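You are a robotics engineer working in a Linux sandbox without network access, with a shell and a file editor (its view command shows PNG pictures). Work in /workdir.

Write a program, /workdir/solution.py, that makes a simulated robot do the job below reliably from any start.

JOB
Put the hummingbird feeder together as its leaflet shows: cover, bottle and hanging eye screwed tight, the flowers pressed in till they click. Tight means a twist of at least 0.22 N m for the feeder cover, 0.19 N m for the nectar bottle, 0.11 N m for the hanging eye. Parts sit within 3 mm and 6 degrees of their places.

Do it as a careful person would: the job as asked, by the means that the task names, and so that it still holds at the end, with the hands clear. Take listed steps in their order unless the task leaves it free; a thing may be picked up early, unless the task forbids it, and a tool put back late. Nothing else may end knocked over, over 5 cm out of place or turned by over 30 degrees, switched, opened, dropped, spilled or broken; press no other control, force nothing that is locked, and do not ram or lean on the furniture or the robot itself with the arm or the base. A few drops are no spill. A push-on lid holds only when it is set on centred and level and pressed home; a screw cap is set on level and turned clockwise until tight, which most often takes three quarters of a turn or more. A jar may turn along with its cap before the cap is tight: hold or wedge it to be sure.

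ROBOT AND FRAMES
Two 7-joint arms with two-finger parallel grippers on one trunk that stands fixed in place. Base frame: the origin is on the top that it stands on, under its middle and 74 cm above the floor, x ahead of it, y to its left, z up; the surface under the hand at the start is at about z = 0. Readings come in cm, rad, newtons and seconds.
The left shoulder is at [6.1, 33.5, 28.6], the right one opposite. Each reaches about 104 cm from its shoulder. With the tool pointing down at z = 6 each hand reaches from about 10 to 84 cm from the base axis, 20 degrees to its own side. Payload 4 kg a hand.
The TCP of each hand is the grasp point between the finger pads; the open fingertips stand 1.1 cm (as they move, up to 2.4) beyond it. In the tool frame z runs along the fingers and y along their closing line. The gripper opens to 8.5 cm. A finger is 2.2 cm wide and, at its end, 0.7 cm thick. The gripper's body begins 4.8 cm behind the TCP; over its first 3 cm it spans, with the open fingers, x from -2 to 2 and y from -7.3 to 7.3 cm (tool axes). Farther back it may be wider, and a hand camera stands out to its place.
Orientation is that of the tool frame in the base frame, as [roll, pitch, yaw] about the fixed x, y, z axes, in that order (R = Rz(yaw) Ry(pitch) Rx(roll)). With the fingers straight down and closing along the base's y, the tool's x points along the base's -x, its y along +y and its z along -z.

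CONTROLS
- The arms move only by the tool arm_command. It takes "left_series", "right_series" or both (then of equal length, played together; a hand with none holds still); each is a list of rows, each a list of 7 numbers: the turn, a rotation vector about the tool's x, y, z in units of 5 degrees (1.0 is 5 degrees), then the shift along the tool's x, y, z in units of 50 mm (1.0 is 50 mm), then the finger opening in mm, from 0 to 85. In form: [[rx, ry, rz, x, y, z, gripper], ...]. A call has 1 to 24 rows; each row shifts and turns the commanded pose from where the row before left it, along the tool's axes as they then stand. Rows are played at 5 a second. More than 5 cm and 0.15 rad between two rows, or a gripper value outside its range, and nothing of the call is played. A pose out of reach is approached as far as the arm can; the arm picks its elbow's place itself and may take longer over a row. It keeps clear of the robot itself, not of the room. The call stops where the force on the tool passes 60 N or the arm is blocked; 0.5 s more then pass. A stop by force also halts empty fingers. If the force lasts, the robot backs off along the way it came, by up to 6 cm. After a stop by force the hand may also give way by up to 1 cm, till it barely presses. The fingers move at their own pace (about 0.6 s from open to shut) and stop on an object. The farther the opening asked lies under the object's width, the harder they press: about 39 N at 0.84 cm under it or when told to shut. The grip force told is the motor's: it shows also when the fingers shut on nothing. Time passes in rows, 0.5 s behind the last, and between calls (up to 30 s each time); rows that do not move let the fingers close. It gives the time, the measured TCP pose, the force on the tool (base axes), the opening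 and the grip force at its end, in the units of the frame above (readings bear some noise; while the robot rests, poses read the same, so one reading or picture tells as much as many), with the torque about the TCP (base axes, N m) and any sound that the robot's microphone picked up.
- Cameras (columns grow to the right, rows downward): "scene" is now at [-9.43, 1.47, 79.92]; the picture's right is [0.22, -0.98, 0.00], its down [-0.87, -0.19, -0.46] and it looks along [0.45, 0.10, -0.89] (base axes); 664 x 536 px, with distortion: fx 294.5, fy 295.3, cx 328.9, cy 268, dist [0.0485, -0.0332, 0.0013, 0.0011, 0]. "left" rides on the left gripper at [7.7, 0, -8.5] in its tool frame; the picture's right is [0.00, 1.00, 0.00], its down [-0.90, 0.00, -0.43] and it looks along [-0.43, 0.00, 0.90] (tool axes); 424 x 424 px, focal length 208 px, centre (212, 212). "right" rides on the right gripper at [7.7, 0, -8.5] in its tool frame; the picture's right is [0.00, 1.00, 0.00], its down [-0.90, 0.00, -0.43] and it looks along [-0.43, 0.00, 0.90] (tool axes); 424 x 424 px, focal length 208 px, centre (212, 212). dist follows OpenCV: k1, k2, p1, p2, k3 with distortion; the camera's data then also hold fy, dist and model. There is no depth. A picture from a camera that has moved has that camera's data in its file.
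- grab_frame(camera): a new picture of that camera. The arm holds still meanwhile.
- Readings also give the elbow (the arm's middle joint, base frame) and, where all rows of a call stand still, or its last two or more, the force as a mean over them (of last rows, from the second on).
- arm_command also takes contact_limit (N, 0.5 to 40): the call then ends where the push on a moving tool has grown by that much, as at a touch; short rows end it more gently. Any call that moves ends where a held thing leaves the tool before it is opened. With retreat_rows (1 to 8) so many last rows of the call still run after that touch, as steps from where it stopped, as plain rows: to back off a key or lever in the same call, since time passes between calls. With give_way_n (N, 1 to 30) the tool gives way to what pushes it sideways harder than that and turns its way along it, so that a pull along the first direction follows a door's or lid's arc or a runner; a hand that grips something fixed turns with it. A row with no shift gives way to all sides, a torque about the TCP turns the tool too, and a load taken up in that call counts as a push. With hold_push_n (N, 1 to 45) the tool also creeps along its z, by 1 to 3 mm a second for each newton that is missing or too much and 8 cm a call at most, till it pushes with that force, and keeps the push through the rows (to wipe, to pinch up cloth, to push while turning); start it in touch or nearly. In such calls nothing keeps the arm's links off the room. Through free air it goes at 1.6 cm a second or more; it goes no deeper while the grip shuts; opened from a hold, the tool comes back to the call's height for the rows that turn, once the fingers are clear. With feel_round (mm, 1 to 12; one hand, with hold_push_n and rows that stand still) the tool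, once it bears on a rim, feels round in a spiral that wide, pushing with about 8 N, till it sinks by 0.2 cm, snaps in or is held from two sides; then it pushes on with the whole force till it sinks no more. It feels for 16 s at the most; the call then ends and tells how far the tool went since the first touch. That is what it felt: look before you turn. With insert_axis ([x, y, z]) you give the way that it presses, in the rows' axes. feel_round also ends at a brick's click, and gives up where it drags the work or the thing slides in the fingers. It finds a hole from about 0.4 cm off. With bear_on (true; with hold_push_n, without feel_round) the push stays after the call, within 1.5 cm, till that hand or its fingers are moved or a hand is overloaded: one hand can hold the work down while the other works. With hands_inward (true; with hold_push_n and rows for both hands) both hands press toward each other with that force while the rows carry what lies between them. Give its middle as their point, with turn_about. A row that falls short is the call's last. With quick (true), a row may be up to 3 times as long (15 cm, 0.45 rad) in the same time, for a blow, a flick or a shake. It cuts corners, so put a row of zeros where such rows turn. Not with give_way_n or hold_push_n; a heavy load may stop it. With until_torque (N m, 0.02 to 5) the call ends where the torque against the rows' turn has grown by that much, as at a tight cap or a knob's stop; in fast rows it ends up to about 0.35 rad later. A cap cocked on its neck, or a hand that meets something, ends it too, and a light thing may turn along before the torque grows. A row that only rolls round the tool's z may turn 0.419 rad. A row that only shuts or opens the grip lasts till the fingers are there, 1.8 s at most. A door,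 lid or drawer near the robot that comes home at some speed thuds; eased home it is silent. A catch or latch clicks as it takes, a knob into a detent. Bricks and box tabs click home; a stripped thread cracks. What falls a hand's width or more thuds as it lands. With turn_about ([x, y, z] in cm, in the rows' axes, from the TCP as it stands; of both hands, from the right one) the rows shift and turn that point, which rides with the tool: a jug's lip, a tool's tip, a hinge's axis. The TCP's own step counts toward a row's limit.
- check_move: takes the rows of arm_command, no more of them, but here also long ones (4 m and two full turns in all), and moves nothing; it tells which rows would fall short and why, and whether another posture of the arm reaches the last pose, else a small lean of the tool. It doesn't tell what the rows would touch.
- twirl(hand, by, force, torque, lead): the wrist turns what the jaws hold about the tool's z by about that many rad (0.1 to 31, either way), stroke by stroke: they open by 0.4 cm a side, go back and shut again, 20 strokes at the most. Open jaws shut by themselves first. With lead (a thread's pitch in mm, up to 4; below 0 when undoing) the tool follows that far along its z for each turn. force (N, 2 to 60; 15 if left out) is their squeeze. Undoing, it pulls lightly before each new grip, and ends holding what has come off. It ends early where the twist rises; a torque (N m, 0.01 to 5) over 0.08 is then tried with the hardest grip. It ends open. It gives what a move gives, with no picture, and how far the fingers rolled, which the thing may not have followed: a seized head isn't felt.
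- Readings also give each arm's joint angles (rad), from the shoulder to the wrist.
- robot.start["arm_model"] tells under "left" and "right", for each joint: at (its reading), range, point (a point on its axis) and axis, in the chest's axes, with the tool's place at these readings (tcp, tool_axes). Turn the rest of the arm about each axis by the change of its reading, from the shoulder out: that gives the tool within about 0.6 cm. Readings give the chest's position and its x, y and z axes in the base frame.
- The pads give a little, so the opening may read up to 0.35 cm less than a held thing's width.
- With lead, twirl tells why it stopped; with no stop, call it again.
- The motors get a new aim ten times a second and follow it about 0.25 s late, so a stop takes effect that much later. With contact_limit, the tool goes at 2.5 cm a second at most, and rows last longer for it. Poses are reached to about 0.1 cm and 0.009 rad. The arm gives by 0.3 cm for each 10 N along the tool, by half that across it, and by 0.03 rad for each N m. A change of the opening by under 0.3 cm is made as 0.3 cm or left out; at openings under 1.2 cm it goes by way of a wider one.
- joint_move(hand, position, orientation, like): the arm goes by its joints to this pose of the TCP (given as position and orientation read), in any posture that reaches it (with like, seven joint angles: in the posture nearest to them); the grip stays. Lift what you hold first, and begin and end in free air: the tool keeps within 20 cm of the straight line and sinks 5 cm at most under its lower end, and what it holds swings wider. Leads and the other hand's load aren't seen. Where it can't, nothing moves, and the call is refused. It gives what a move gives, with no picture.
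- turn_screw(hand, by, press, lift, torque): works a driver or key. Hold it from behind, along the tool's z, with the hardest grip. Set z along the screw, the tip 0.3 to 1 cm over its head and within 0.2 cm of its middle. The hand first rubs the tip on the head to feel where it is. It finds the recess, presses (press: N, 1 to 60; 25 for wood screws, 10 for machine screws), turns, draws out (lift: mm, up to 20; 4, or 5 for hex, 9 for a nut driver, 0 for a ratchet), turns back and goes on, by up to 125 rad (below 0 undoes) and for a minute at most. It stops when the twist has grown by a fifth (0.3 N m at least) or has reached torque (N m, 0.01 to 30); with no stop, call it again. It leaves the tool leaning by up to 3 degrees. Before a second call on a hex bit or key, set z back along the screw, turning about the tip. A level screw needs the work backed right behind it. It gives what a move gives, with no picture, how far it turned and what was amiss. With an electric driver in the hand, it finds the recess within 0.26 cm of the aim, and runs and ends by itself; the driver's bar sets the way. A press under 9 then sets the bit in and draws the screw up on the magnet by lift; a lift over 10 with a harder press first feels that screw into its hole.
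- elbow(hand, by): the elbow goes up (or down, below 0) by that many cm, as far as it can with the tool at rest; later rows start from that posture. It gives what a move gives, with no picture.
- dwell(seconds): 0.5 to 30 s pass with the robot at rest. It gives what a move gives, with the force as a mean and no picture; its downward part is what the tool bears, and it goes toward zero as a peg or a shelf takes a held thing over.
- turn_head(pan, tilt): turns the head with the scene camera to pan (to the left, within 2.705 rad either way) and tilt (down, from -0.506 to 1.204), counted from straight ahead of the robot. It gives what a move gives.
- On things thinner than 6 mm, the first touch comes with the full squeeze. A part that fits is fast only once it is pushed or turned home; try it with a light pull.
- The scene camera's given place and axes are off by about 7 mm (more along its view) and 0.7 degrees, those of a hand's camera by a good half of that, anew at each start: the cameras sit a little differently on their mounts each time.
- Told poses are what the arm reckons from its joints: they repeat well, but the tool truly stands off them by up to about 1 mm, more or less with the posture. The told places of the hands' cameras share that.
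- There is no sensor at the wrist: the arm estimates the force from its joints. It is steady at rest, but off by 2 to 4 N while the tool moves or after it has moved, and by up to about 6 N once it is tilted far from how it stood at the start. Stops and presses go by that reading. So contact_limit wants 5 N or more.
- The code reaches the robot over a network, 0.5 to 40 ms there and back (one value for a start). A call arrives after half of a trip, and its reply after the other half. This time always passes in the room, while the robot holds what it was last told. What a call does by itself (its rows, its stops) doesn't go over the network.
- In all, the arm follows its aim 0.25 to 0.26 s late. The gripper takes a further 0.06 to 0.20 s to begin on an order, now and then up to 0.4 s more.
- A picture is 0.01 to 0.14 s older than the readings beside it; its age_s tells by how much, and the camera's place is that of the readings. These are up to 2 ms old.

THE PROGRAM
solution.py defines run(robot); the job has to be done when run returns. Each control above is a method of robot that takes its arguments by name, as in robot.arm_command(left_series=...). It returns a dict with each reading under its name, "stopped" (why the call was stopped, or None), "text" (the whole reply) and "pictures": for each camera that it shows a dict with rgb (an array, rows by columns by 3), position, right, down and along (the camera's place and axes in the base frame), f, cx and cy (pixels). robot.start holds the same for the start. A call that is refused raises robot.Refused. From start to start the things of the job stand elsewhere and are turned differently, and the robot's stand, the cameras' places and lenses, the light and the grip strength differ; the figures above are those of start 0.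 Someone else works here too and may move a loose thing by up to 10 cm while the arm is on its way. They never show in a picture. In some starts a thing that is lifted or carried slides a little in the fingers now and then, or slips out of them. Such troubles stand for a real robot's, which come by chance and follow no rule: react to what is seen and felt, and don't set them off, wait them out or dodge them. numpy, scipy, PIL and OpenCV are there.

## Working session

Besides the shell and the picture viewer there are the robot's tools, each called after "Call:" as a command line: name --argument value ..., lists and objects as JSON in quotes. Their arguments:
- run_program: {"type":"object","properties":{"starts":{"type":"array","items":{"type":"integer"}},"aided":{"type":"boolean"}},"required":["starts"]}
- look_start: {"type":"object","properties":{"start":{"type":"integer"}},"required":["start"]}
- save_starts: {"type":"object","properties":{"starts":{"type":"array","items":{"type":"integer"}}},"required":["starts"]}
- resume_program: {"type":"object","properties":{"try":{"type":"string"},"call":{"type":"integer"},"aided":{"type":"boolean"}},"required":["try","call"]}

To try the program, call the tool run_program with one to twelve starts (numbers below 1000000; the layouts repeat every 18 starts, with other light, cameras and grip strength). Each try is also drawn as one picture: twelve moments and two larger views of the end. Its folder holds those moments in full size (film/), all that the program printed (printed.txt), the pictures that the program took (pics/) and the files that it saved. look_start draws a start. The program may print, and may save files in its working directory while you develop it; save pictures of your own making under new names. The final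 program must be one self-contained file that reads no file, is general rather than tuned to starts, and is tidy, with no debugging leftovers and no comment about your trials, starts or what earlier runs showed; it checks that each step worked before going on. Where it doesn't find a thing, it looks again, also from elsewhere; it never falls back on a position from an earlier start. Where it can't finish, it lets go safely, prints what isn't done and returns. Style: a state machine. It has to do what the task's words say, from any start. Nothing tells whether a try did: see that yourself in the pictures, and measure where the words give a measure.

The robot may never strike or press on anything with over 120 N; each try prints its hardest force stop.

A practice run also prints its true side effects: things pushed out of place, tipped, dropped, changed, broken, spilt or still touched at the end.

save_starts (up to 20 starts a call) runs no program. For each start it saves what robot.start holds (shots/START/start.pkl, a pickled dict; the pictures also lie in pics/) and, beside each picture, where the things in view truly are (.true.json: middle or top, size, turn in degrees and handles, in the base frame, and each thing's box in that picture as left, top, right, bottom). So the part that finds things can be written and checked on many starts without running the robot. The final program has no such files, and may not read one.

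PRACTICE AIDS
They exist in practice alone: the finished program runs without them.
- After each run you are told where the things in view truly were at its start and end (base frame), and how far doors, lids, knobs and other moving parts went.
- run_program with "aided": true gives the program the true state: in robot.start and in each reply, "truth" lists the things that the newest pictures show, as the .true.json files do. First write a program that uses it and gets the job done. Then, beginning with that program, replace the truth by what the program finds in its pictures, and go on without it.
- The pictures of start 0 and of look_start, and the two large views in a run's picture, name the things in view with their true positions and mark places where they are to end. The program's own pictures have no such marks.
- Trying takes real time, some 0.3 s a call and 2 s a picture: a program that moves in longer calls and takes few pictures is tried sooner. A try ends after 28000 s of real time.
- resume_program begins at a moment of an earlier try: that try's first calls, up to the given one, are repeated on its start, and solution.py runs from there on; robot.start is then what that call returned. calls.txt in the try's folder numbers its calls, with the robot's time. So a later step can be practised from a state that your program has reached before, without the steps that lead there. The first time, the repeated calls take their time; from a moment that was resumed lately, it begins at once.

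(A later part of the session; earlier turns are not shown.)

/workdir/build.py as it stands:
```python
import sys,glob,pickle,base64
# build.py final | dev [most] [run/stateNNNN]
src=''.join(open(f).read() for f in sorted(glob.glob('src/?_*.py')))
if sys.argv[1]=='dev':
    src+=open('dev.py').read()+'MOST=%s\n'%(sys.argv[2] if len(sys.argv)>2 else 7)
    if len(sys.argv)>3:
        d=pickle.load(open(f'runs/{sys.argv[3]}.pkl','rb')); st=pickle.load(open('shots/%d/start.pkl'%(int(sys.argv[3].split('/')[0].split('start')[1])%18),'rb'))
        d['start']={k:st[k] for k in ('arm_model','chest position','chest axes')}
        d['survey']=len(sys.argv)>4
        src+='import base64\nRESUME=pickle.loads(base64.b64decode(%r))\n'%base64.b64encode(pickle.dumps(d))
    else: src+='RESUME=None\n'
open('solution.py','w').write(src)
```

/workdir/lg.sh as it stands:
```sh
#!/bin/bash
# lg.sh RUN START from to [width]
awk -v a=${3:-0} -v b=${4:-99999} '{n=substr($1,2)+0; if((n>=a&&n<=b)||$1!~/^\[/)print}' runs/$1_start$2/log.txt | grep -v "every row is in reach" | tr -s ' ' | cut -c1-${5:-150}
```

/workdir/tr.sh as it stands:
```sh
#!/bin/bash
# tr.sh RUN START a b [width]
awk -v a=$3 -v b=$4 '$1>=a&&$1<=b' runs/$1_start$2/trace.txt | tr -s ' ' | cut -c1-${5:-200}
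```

```bash
cd /workdir && ./lg.sh 042 137 700 830 200; ./tr.sh 042 137 707 725 240
```

```text
[707 1070s] step: look the table over
[707 1070s] step: screw the hanging eye tight
[711 1075s] plan right hanging eye tilt 0.00 h 3.30 cost 0.07 tool z [ 0. -0.01 -1. ] to
[711 1075s] seen feeder [26.16 8.65 2.6 ] lean 0 moved 0.12 score 0.63
[713 1077s] seen feeder [26.17 8.65 2.59] lean 0 moved 0.05 score 0.66
[713 1077s] on feeder eye [26.21 8.69 23.23] lean 1 share 0.76
[716 1084s] gap 0.64
[718 1088s] push 8.00 rows 8 d [ 0.06 0.16 -0.04] F [0.4 0.6 8.4] Tz -0.08 
[719 1089s] room 0.30 of 4.79 q [ 1.28 0.41 0.24 1.51 -0.1 1.23 -2.39] slack [0.39 0.11] free [ 1.64 4.88 27.16 19.63 20.14] other [-0.37 -0.02 0.6 1.84 0.01 1.32 -2.46]
[724 1103s] push 8.00 rows 12 d [ 0.04 -0.19 -0.06] F [ 0.3 -2.8 6.5] Tz -0.03 
[725 1104s] room 0.30 of 3.59 q [ 0.95 0.43 -0.25 1.5 0.12 1.24 -2.44] slack [0.34 0.07] free [ 1.59 4.81 27.1 19.58 20.25] other [-0.37 -0.02 0.6 1.84 0.01 1.32 -2.46]
[730 1118s] push 8.00 rows 13 d [ 0.03 0.06 -0.06] F [-1.9 0.4 6.8] Tz 0.03 
[731 1118s] room 0.30 of 3.29 q [ 0.99 0.42 -0.18 1.5 0.08 1.22 -2.55] slack [ 0.23 -1. ] free [ 58.91 34.1 29.48 54.39 -11.27] other [-0.37 -0.02 0.6 1.84 0.01 1.32 -2.46]
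[736 1134s] push 8.00 rows 12 d [ 0.04 -0.07 -0.04] F [-0.5 -2. 8. ] Tz 0.01 
[737 1134s] room 0.30 of 3.59 q [ 0.94 0.43 -0.26 1.49 0.12 1.24 -2.44] slack [0.34 0.07] free [ 1.6 4.82 27.15 19.65 20.23] other [-0.37 -0.02 0.6 1.84 0.01 1.32 -2.46]
[742 1147s] push 8.00 rows 13 d [ 0.02 -0.05 -0.08] F [ 0.3 -0.5 7.4] Tz 0.03 
[743 1148s] room 0.30 of 3.29 q [ 0.99 0.42 -0.19 1.5 0.08 1.23 -2.55] slack [ 0.23 -1. ] free [ 58.91 34.1 29.48 54.39 -11.27] other [-0.37 -0.02 0.6 1.84 0.01 1.32 -2.46]
[748 1160s] push 8.00 rows 12 d [-0.01 0.13 -0.05] F [-1.6 1.2 6.4] Tz -0.07 
[749 1160s] room 0.30 of 3.59 q [ 0.94 0.43 -0.26 1.5 0.11 1.22 -2.43] slack [0.36 0.08] free [ 1.46 4.7 27.15 19.76 20.18] other [-0.37 -0.02 0.6 1.84 0.01 1.32 -2.46]
[754 1173s] push 8.00 rows 13 d [ 0. -0.13 -0.07] F [ 0.5 -1.2 7.4] Tz 0.00 
[755 1174s] room 0.30 of 3.29 q [ 0.96 0.43 -0.24 1.5 0.1 1.23 -2.57] slack [ 0.21 -1. ] free [ 58.91 34.1 29.48 54.39 -11.27] other [-0.37 -0.02 0.6 1.84 0.01 1.32 -2.46]
[760 1186s] push 8.00 rows 12 d [-0.02 0.12 -0.06] F [-0.3 0.4 6.8] Tz 0.06 
[761 1186s] room 0.30 of 3.59 q [ 0.95 0.43 -0.24 1.51 0.1 1.22 -2.41] slack [0.37 0.09] free [ 1.34 4.59 27.06 19.74 20.17] other [-0.37 -0.02 0.6 1.84 0.01 1.32 -2.46]
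[766 1199s] push 8.00 rows 13 d [ 0.02 -0.07 -0.03] F [ 0.5 -2.9 7.5] Tz 0.10 
[767 1200s] room 0.30 of 3.29 q [ 0.97 0.43 -0.23 1.5 0.1 1.23 -2.57] slack [ 0.22 -1. ] free [ 58.91 34.1 29.48 54.39 -11.27] other [-0.37 -0.02 0.6 1.84 0.01 1.32 -2.46]
[772 1212s] push 8.00 rows 12 d [ 0.04 -0.01 -0.05] F [-1.6 0.9 6.5] Tz -0.07 
[773 1213s] room 0.30 of 3.59 q [ 0.96 0.43 -0.23 1.5 0.1 1.22 -2.42] slack [0.36 0.09] free [ 1.25 4.48 26.93 19.64 20.19] other [-0.37 -0.02 0.6 1.84 0.01 1.32 -2.46]
[778 1227s] push 8.00 rows 13 d [-0.01 0.03 -0.07] F [-0.6 -1.1 6.9] Tz 0.10 
[779 1228s] room 0.30 of 3.29 q [ 0.97 0.43 -0.22 1.5 0.1 1.22 -2.56] slack [ 0.22 -1. ] free [ 58.91 34.1 29.48 54.39 -11.27] other [-0.37 -0.02 0.6 1.84 0.01 1.32 -2.46]
[784 1240s] push 9.57 rows 12 d [ 0.01 0.03 -0.05] F [-1.6 -2.7 10.2] Tz 0.04 
[785 1241s] room 0.30 of 3.59 q [ 0.93 0.44 -0.28 1.5 0.12 1.22 -2.44] slack [0.35 0.07] free [ 1.11 4.35 26.81 19.59 20.14] other [-0.37 -0.02 0.6 1.84 0.01 1.32 -2.46]
[790 1252s] push 12.71 rows 13 d [-0.03 -0.01 -0.03] F [-1.3 -0.5 1.8] Tz -0.06 stopped in row 10 (right hand)
[791 1253s] room 1.47 of 4.42 q [ 0.81 0.46 -0.47 1.5 0.22 1.23 -1.53] slack [ 0.18 -1. ] free [ 58.91 34.1 29.48 54.39 -11.27] other [-0.37 -0.02 0.6 1.84 0.01 1.32 -2.46]
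[792 1255s] push 12.75 rows 6 d [0.2 0.23 0. ] F [ 0.3 -1.3 1.2] Tz 0.04 stopped in row 4 (right hand):
[795 1258s] turned 6.14
[803 1268s] seen feeder [26.35 9.04 2.65] lean 0 moved 0.42 score 0.67
[803 1268s] on feeder eye [26.42 9.02 22.67] lean 0 share 0.64
[803 1268s] step: check the feeder
[811 1283s] seen feeder [26.41 9.04 2.63] lean 0 moved 0.05 score 0.67
[811 1283s] read ['perch ring', 'feeder cover', 'nectar bottle', 'ant moat', 'hanging eye'] {2: True, 3: True, 0: True, 4: True, 1: True}
[816 1295s] the feeder is put together
[816 1295s] cpu 6.01
709 1075.3 arm_c r n19 sum [ 3.56 90.16 3.49 -21.27 0.4 0.08] g42 {} p[24.66 12.03 32.71] o[ 3.14 -0.01 -1.15] F[-0.6 0. 0.9] T[-0.11 -0.03 0.17] gap 4.16 Q[ 1.3 0.43 0.2 1.24 -0.08 1.48 -2.26]
712 1076.7 arm_c r n3 sum [ 0. 0. 0. 3.55 -0.01 4.19] g42 {} p[26.16 8.75 28.52] o[ 3.14 -0.01 -1.15] F[-0.9 0.7 0.7] T[-0.13 -0.04 0.15] gap 4.16 Q[ 1.26 0.39 0.2 1.44 -0.07 1.32 -2.2 ]
714 1080.1 arm_c r n13 sum [ 0.39 0.4 -90.22 0.02 0.03 0.03] g42 {} p[26.17 8.75 28.55] o[ 3.14 -0.01 0.43] F[-0.5 -0.1 0.4] T[-0.12 -0.02 0.18] gap 4.16 Q[ 1.04 0.39 -0.13 1.44 0.06 1.31 -0.74]
715 1082.2 arm_c r n8 sum [-0.09 -0.22 0.08 -0.03 0.04 2.86] g42 {'contact_limit': 8} p[26.18 8.72 25.66] o[ 3.13 -0.01 0.43] F[-0.4 0.6 0.7] T[-0.15 0.01 0.25] gap 4.16 Q[ 1.04 0.42 -0.13 1.5 0.07 1.24 -0.76]
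716 1083.9 arm_c r n1 sum [0. 0. 0. 0. 0. 0.] g0 {} p[26.19 8.7 25.67] o[ 3.13 -0.01 0.43] F[ 0. -0.5 0.7] T[-0.13 0. 0.24] gap 0.64 Q[ 1.04 0.42 -0.13 1.5 0.07 1.23 -0.76]
717 1084.6 arm_c r n1 sum [ 0.72 -0.29 -0.09 -0.05 0.03 -0.02] g0 {} p[26.21 8.64 25.68] o[ 3.14 -0. 0.43] F[ 0.4 -0.4 0.5] T[-0.12 -0.24 0.28] gap 0.64 Q[ 1.03 0.41 -0.13 1.51 0.06 1.22 -0.74]
718 1088.3 arm_c r n8 sum [ 0. 0. 102.83 0. 0. 0. ] g0 {'hold_push_n': np.float64(8.0), 'until_torque': 0.45} p[26.27 8.8 25.64] o[-3.14 0. -1.36] F[0.4 0.6 8.4] T[-0.34 -0.3 -0.08] gap 0.64 Q[ 1.28 0.41 0.24 1.51 -0.1 1.23 -2.39]
719 1089.0 arm_c r n1 sum [ 0. 0. 0. 0. -0. -0.21] g0 {} p[26.25 8.79 25.65] o[-3.14 0. -1.37] F[1. 1.3 4.5] T[-0.16 -0.36 -0.09] gap 0.64 Q[ 1.28 0.41 0.24 1.51 -0.1 1.23 -2.39]
720 1090.6 arm_c r n1 sum [0. 0. 0. 0. 0. 0.] g42 {} p[26.26 8.81 25.64] o[-3.14 0. -1.37] F[-1.2 0.2 0.3] T[-0.08 -0.19 0.02] gap 4.2 Q[ 1.28 0.41 0.25 1.51 -0.1 1.23 -2.4 ]
721 1093.4 arm_c r n9 sum [ 0. 0. -151.35 0. 0. 0. ] g42 {} p[26.12 8.69 25.32] o[-3.14 0. 1.28] F[0.1 0. 1. ] T[-0.15 0.01 0.08] gap 4.2 Q[ 0.55 0.58 -0.95 1.49 0.47 1.31 -0.26]
722 1094.8 arm_c r n4 sum [ -0.31 -0.08 -28.65 0.11 0.12 -0.33] g42 {} p[26.32 8.82 25.71] o[ 3.14 -0. 1.77] F[-0.3 -0.5 -0.2] T[ 0. 0.02 -0.14] gap 4.2 Q[ 0.5 0.63 -1.06 1.48 0.55 1.35 0.18]
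723 1095.9 arm_c r n1 sum [0. 0. 0. 0. 0. 0.] g0 {} p[26.29 8.82 25.67] o[ 3.14 -0. 1.77] F[-0.3 -0.6 0. ] T[ 0.02 -0.01 -0.12] gap 0.64 Q[ 0.5 0.63 -1.06 1.48 0.55 1.35 0.18]
724 1103.1 arm_c r n12 sum [ 0. 0. 171.41 0. 0. 0. ] g0 {'hold_push_n': np.float64(8.0), 'until_torque': 0.45} p[26.33 8.63 25.61] o[-3.14 -0.01 -1.22] F[ 0.3 -2.8 6.5] T[-0.3 -0.05 -0.03] gap 0.64 Q[ 0.95 0.43 -0.25 1.5 0.12 1.23 -2.44]
725 1103.9 arm_c r n1 sum [ 0. 0. 0. 0. -0. -0.15] g0 {} p[26.33 8.67 25.61] o[-3.14 -0.01 -1.22] F[ 0.4 -3.2 5.2] T[-0.2 0.01 0.07] gap 0.64 Q[ 0.95 0.43 -0.25 1.5 0.12 1.24 -2.44]
```

```bash
cd /workdir && rm -rf tmp/src_042 && cp -r src tmp/src_042 && python3 build.py final && python3 -c "import solution" && wc -l solution.py && grep -nE "open\(|pickle|truth|imwrite|np\.load|np\.save|start [0-9]|TODO|debug|trial" solution.py; awk 'length>120' solution.py | wc -l; (python3 -m pyflakes solution.py 2>&1 || true) | head; grep -n "print(" solution.py; cat src/c_vision.py
```

```text
2093 solution.py
1057:    def is_open(self, spot):
0
python3.13: No module named pyflakes
1900:            print(f'step: {state.value}')
1904:                print(f'setback: {setback}')
2087:            print(f'setback: {setback}')
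2089:        print(f'not done: {left}' if left else 'the feeder is put together')
# ---------------------------------------------------------------- shapes, as lists of coloured convex pieces

RED, YELLOW, BRASS, WHITE, GLASS, STEEL, HOLE, TEAL, HIDDEN = range(1, 10)
FRINGES = np.array([0.4, 0.4, 1.0, 0.4, 1.5, 0.4, 0.4, 0.4, 0.4])
HOLE_RING = 4.3
HOLE_ANGLES = np.arange(5) * TURN / 5


def drum(colour, low, high, radius, top_radius=None, at=0.0):
    count = 48 if radius > 2 else 20
    circle = heading(np.arange(count) * TURN / count)
    return [(colour, np.vstack([circle * radius + UP * low, circle * (top_radius or radius) + UP * high]) + at)]


def corners(xs, ys, zs):
    return np.array([(x, y, z) for x in xs for y in ys for z in zs], float)


def hoop(colour, low, high, inner, outer, count=40):
    ends = [heading(vec(k, k + 1) * TURN / count) for k in range(count)]
    return [(colour, np.vstack([end * r + UP * z for r in (inner, outer) for z in (low, high)])) for end in ends]


def wire_loop(colour, height, radius, wire, count=14):
    """A torus that stands in the x-z plane."""
    section = heading(np.arange(10) * TURN / 10) * wire + [radius, 0, 0]
    sections = [section @ rot([0, TURN * k / count, 0]).T + UP * height for k in range(count + 1)]
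    return [(colour, np.vstack(pair)) for pair in zip(sections, sections[1:])]


def shifted(shape, by):
    return [(colour, points + by) for colour, points in shape]


def gripper_pieces(gap):
    """Convex sets of points, in the tool frame, that cover what the gripper hides from its own camera."""
    tip, y = finger_tip(gap), gap / 2
    pad = corners((-1.15, 1.15), (y, y + 1.4), (tip - 0.6, tip - 3.9))
    knuckle = corners((-1.4, 1.4), (y, y + 3.1), (tip - 4.3, tip - 5.6))
    link, root = corners((-2, 2), (y - 0.4, y + 1.2), (tip - 3, tip - 4.2)), corners((-2, 2), (0.6, 6.6), (-6, -8))
    side = [np.vstack([corners((-1.1, 1.1), (y, y + 0.8), (tip,)), pad]), np.vstack([pad[1::2], knuckle]),
            np.vstack([link, knuckle, root])]
    body = np.vstack([corners((-2, 2), (-2.2, 2.2), (-4.6,)), corners((-3, 3), (-4.2, 4.2), (-6.5, -8))])
    return side + [points * [1, -1, 1] for points in side] + [body]


BOARD_SHAPE = [(TEAL, corners((-17, 17), (-35, 35), (-0.8, 0)))]
LEAFLET_SHAPE = [(WHITE, np.array([(z / 2, y, z) for y in (-21, 21) for z in (0.6, 26.5)]))]
HOLDER_SHAPE = hoop(WHITE, 1.2, 1.5, 1.7, 2.1, 24)
SLEEVE_SHAPE = hoop(WHITE, 1.1, 1.3, 0.42, 0.92, 12)
BASIN_SHAPE = drum(RED, 0, 0.6, 6.3) + drum(RED, 0.6, 3.4, 5.65)
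HOOPS_SHAPE = hoop(RED, 0.25, 1, 5.8, 6.32) + hoop(RED, 0.15, 1, 7.82, 8.45)
RING_SHAPE = HOOPS_SHAPE + [(RED, corners((6.2, 7.9), (-0.22, 0.22), (0.4, 0.9)) @ rot(UP * angle).T)
                            for angle in HOLE_ANGLES]
LID_SHAPE = drum(RED, 0, 1.4, 6.26) + drum(RED, 1.4, 3.4, 2.1)
HOLE_SHAPES = [drum(HOLE, 1.4, 1.4, 0.36, at=heading(angle) * HOLE_RING) for angle in HOLE_ANGLES]
COVER_SHAPE = sum(HOLE_SHAPES, LID_SHAPE)
BLOSSOM_SHAPE = drum(WHITE, 1.65, 2.25, 1.22) + drum(YELLOW, 2.05, 2.3, 0.51) + drum(YELLOW, 2.3, 2.4, 0.51, 0.25)
FLOWER_SHAPE = drum(YELLOW, 0, 1.15, 0.35) + drum(WHITE, 1.15, 1.65, 0.55, 1.2) + BLOSSOM_SHAPE
CAP_SHAPE = drum(RED, 12.15, 13.02, 2.86) + drum(RED, 13.02, 13.3, 2.86, 2.6)
GLASS_SHAPE = (drum(GLASS, 0.05, 0.2, 1.45, 1.57) + drum(GLASS, 0.2, 2.2, 1.57) + drum(GLASS, 2.2, 3.9, 1.57, 2.69)
               + drum(GLASS, 3.9, 4.6, 2.69, 2.84) + drum(GLASS, 4.6, 12.15, 2.84))
STUD_SHAPE = drum(STEEL, 13.3, 16.7, 0.26)
BOTTLE_SHAPE = GLASS_SHAPE + CAP_SHAPE + STUD_SHAPE
MOAT_SHAPE = drum(RED, 0, 2.2, 2.45, 2.71)
EYE_SHAPE = drum(BRASS, 0, 1.9, 0.77) + wire_loop(BRASS, 3.17, 1.19, 0.3)


# ---------------------------------------------------------------- pictures

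def ramp(values, zero, one):
    return np.clip((values - zero) / (one - zero), 0, 1)


def disc(size):
    return cv2.getStructuringElement(cv2.MORPH_ELLIPSE, (size, size))


def sample(image, pixels):
    """The image, read between its pixels."""
    grid = pixels.reshape(-1, pixels.shape[-2], 2).astype(np.float32)
    values = cv2.remap(image, grid, None, cv2.INTER_LINEAR, borderMode=cv2.BORDER_REPLICATE)
    return values.reshape(pixels.shape[:-1] + image.shape[2:])


class Camera:
    """What is learnt about a hand camera: how it sits on its mount, and its colour cast."""

    def __init__(self):
        self.mount = Pose(np.zeros(3), np.eye(3))
        self.cast = None
        self.calibrated = False


class View:
    """One picture of a hand camera."""

    def __init__(self, picture, camera, tool, gap):
        self.camera, self.tool = camera, tool
        axes = np.stack([picture['right'], picture['down'], picture['along']], 1)
        self.told = Pose(vec(*picture['position']), Rotation.from_matrix(axes).as_matrix())
        self.focal, self.centre = picture['f'], vec(picture['cx'], picture['cy'])
        self.rgb = cv2.GaussianBlur(picture['rgb'].astype(np.float32), (0, 0), 0.6) + 4
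        self.size = np.array(self.rgb.shape[1::-1])
        self.colours = self.classify()
        self.blind = np.zeros(self.rgb.shape[:2], np.uint8)
        for points in gripper_pieces(gap):
            cv2.fillConvexPoly(self.blind, cv2.convexHull(np.int32(self.project(tool.place(points)))), 1)
        self.blind = cv2.dilate(self.blind, np.ones((5, 5) if camera.calibrated else (21, 21))) > 0

    def classify(self):
        """For each colour, how well every pixel matches it."""
        red, green, blue = cv2.split(self.rgb)
        warm, cool = np.log(red / green), np.log(blue / green)
        teal = (warm < -0.35) & (np.abs(cool) < 0.3)
        if self.camera.cast is None and teal.mean() > 0.05:
            self.camera.cast = np.median(warm[teal]) + 0.55, np.median(cool[teal])
        cast = self.camera.cast or (0, 0)
        warm, cool = warm - cast[0], cool - cast[1]
        rosy = warm + 1.2 * np.minimum(cool, 0)
        around = cv2.morphologyEx(red, cv2.MORPH_CLOSE, disc(19))
        rough = cv2.morphologyEx(np.log(green), cv2.MORPH_GRADIENT, disc(3))
        wood = ramp(warm, -0.1, 0.02) * ramp(cool, -0.55, -0.42) * ramp(rough, 0.3, 0.15)
        wood = cv2.dilate(cv2.erode(wood, disc(7)), disc(9))
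        light = green / np.percentile(green, 80)
        white = ramp(warm, -0.42, -0.2) * ramp(warm - cool, 0.36, 0.2) * ramp(light, 0.15, 0.35)
        by_white = cv2.dilate(cv2.erode(white, disc(3)), disc(13)) * (1 - wood)
        yellow = np.maximum(ramp(-cool, 0.38, 0.65), ramp(-cool, 0.15, 0.4) * by_white)
        brass = np.maximum(ramp(warm, -0.4, -0.15) * ramp(cool, -0.05, -0.18), ramp(cool, -0.13, -0.25))
        return {RED: 0.75 * ramp(rosy, 0.06, 0.24) + 0.25 * ramp(rosy, 0.25, 0.7),
                YELLOW: yellow * ramp(warm, 0.75, 0.55),
                BRASS: brass * ramp(warm, 0.75, 0.55) * (1 - wood),
                WHITE: white,
                GLASS: ramp(warm, -0.48, -0.38) * ramp(warm, 0.08, -0.02) * ramp(light, 0.45, 0.7),
                STEEL: ramp(warm, -0.4, -0.15) * ramp(warm, 0.7, 0.25) * ramp(cool, -0.25, -0.1),
                HOLE: ramp(red / around, 0.85, 0.45),
                TEAL: ramp(warm, -0.15, -0.4)}

    @property
    def pose(self):
        return self.told @ self.camera.mount

    def carried_to(self, tool):
        """The same camera with the hand at another pose, to tell what would be in sight from there."""
        view = copy(self)
        view.tool, view.told = tool, tool @ self.tool.inverse() @ self.told
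        return view

    def without(self, thing):
        """The same picture, blind to where the thing shows."""
        view = copy(self)
        view.blind = cv2.dilate(self.paint([thing])[0], np.ones((3, 3))) > 0
        return view

    def project(self, points):
        pose = self.pose
        local = (points - pose.p) @ pose.R
        return local[..., :2] / np.maximum(local[..., 2:], 0.3) * self.focal + self.centre

    def inside(self, pixels):
        return ((pixels > 2) & (pixels < self.size - 3)).all(-1)

    def paint(self, things):
        """A picture of the things, (shape, pose) each: per pixel the nearest piece's colour, plus 16 for
        all things but the first; and the outline of each of the first thing's pieces."""
        labels, pieces, outlines = np.zeros(self.size[::-1], np.uint8), [], []
        eye = self.pose.p
        for number, (shape, pose) in enumerate(things):
            points = pose.place(np.vstack([piece for _, piece in shape]))
            pixels, first = self.project(points).astype(np.float32), 0
            if number == 0:
                floor = points[:, 2].min() + 0.3
            for colour, piece in shape:
                hull = first + cv2.convexHull(pixels[first:first + len(piece)], returnPoints=False)[:, 0]
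                depth = np.linalg.norm(pose.p + pose.axis * (piece[0, 2] + piece[-1, 2]) / 2 - eye)
                if number and points[hull, 2].max() < floor:
                    depth += 1000
                pieces.append((depth, colour + 16 * (number > 0 and colour != HIDDEN), pixels[hull]))
                first += len(piece)
                if number == 0 and colour != HIDDEN:
                    outlines.append((colour, points[hull], pixels[hull]))
        for _, label, polygon in sorted(pieces, key=lambda piece: -piece[0]):
            cv2.fillConvexPoly(labels, np.round(polygon * 8).astype(np.int32), label, shift=3)
        labels[self.blind] = HIDDEN
        return labels, outlines

    def contrast(self, things):
        """Per colour of the first thing: how much better it fills its silhouette than the border round it,
        and how many pixels of it are in sight."""
        labels, outlines = self.paint(things)
        extent = np.vstack([pixels for _, _, pixels in outlines])
        (left, top), (right, bottom) = np.clip([extent.min(0) - 6, extent.max(0) + 6], 0, self.size).astype(int)
        labels, result = labels[top:bottom, left:right], {}
        for colour in {colour for colour, _, _ in outlines}:
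            own, seen = labels == colour, self.colours[colour][top:bottom, left:right]
            if own.sum() > 3:
                near = cv2.dilate(own.astype(np.uint8), np.ones((7, 7))) > 0
                border = near & (labels % 16 != colour) & (labels != HIDDEN)
                result[colour] = seen[own].mean() - seen[border].sum() / max(border.sum(), 1), own.sum()
        return result

    def contour(self, things):
        """Points on the first thing's visible contour, with their outward normals in the picture and colours."""
        labels, outlines = self.paint(things)
        colours = np.concatenate([np.full(len(points), colour) for colour, points, _ in outlines])
        starts, ends = (np.vstack([np.roll(points, -k, 0) for _, points, _ in outlines]) for k in (0, 1))
        tips = self.project(np.stack([starts, ends]))
        sides, in_frame = tips[1] - tips[0], ((tips.max(0) > 0) & (tips.min(0) < self.size)).all(1)
        lengths = np.minimum(np.linalg.norm(sides, axis=1), self.size.sum()) * in_frame
        along = np.arange(0.1, lengths.sum(), max(1.5, lengths.sum() / 2500))
        side = np.searchsorted(np.cumsum(lengths), along)
        share = (np.cumsum(lengths)[side] - along) / lengths[side]
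        points = ends[side] + (starts - ends)[side] * share[:, None]
        normals, colours, pixels = unit(sides[side][:, ::-1] * [1, -1]), colours[side], self.project(points)
        inner, outer = (labels[tuple(np.clip(np.round(pixels + normals * way), 0, self.size - 1).astype(int).T[::-1])]
                        for way in (-0.8, 1.8))
        free = self.inside(pixels) & (inner == colours) & (outer % 16 != colours) & (outer != HIDDEN)
        return points[free], normals[free], colours[free]

    def edges(self, points, normals, colours, reach):
        """For each contour point, how far along its normal the picture has a matching edge, and how clear it is."""
        steps = np.arange(-reach - 1.5, reach + 1.6, 0.5)
        pixels = self.project(points)[:, None] + normals[:, None] * steps[:, None]
        rgb, match = sample(self.rgb, pixels), np.zeros(pixels.shape[:2])
        for colour in set(colours):
            match[colours == colour] = sample(self.colours[colour], pixels[colours == colour])
        change = np.linalg.norm(rgb[:, 2:-4] - rgb[:, 4:-2], axis=-1) / rgb[:, 3:-3].max(-1) ** 0.25
        gate = ramp(match[:, :-6] - match[:, 6:], 0.1, 0.5)
        strength, steps, rows = change * gate, steps[3:-3], np.arange(len(points))
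        peaks = strength[:, 1:-1] * (strength[:, 1:-1] >= np.maximum(strength[:, :-2], strength[:, 2:]))
        best = 1 + (peaks * np.exp(-0.7 * (steps[1:-1] / reach) ** 2)).argmax(1)
        before, peak, after = (strength[rows, best + k] for k in (-1, 0, 1))
        offset = steps[best] + 0.25 * np.clip((after - before) / np.maximum(2 * peak - before - after, 1e-6), -2, 2)
        return offset, gate[rows, best] * (peaks.max(1) > 0)


def nudged(pose, change):
    return Pose(pose.p + change[:3], rot(change[3:]) @ pose.R)


def fit(shape, prior, spread, views, others=(), start=None, axes=np.eye(6), reaches=(8, 5, 3, 2), mount_spread=None):
    """The pose at which the shape's contour lies best on the edges in the views, and the share of the contour
    that the views confirm. `spread` tells how far it may be from the prior: shifts and turns along `axes`.
    With a `mount_spread` the camera's place on its mount is corrected too. Each colour may show wider or
    narrower than it is by about its fringe, in pixels."""
    pose, camera = start or prior, views[0].camera
    stiffness = block_diag(axes @ np.diag(1 / np.square(spread)) @ axes.T, np.diag(1 / FRINGES ** 2),
                           np.diag(1 / np.square(mount_spread or [])))
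    for reach in reaches:
        rows = []
        for view in views:
            points, normals, colours = view.contour([(shape, pose), *others])
            if len(points):
                eye = view.pose
                local = (points - eye.p) @ eye.R
                slope = np.c_[normals, -(normals * local[:, :2]).sum(1) / local[:, 2]] * view.focal / local[:, 2:]
                pull = slope @ eye.R.T
                rows.append(np.c_[pull, np.cross(points - pose.p, pull), np.eye(HIDDEN)[colours],
                                  -slope, -np.cross(local, slope), *view.edges(points, normals, colours, reach),
                                  1 / np.sqrt(1 + np.bincount(colours)[colours] / 6)])
        if not rows:
            return prior, 0.0
        slopes, (offsets, clear, share) = np.vstack(rows)[:, :len(stiffness)], np.vstack(rows)[:, -3:].T
        astray = np.r_[pose.p - prior.p, rotvec(pose.R @ prior.R.T), np.zeros(HIDDEN),
                       camera.mount.p, rotvec(camera.mount.R)][:len(stiffness)]
        miss = offsets
        for width in (reach, reach / 2, reach / 3, reach / 3):
            weights = clear * share / 0.6 ** 2 / (1 + (miss / max(width, 1.0)) ** 2) ** 2
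            change = np.linalg.solve(slopes.T * weights @ slopes + stiffness,
                                     slopes.T @ (weights * offsets) - stiffness @ astray)
            miss = offsets - slopes @ change
        pose = nudged(pose, change[:6])
        if mount_spread:
            camera.mount = camera.mount @ Pose(change[-6:-3], rot(change[-3:]))
    return pose, float(np.average((clear > 0.5) & (np.abs(miss) < 1.1), weights=share))
```

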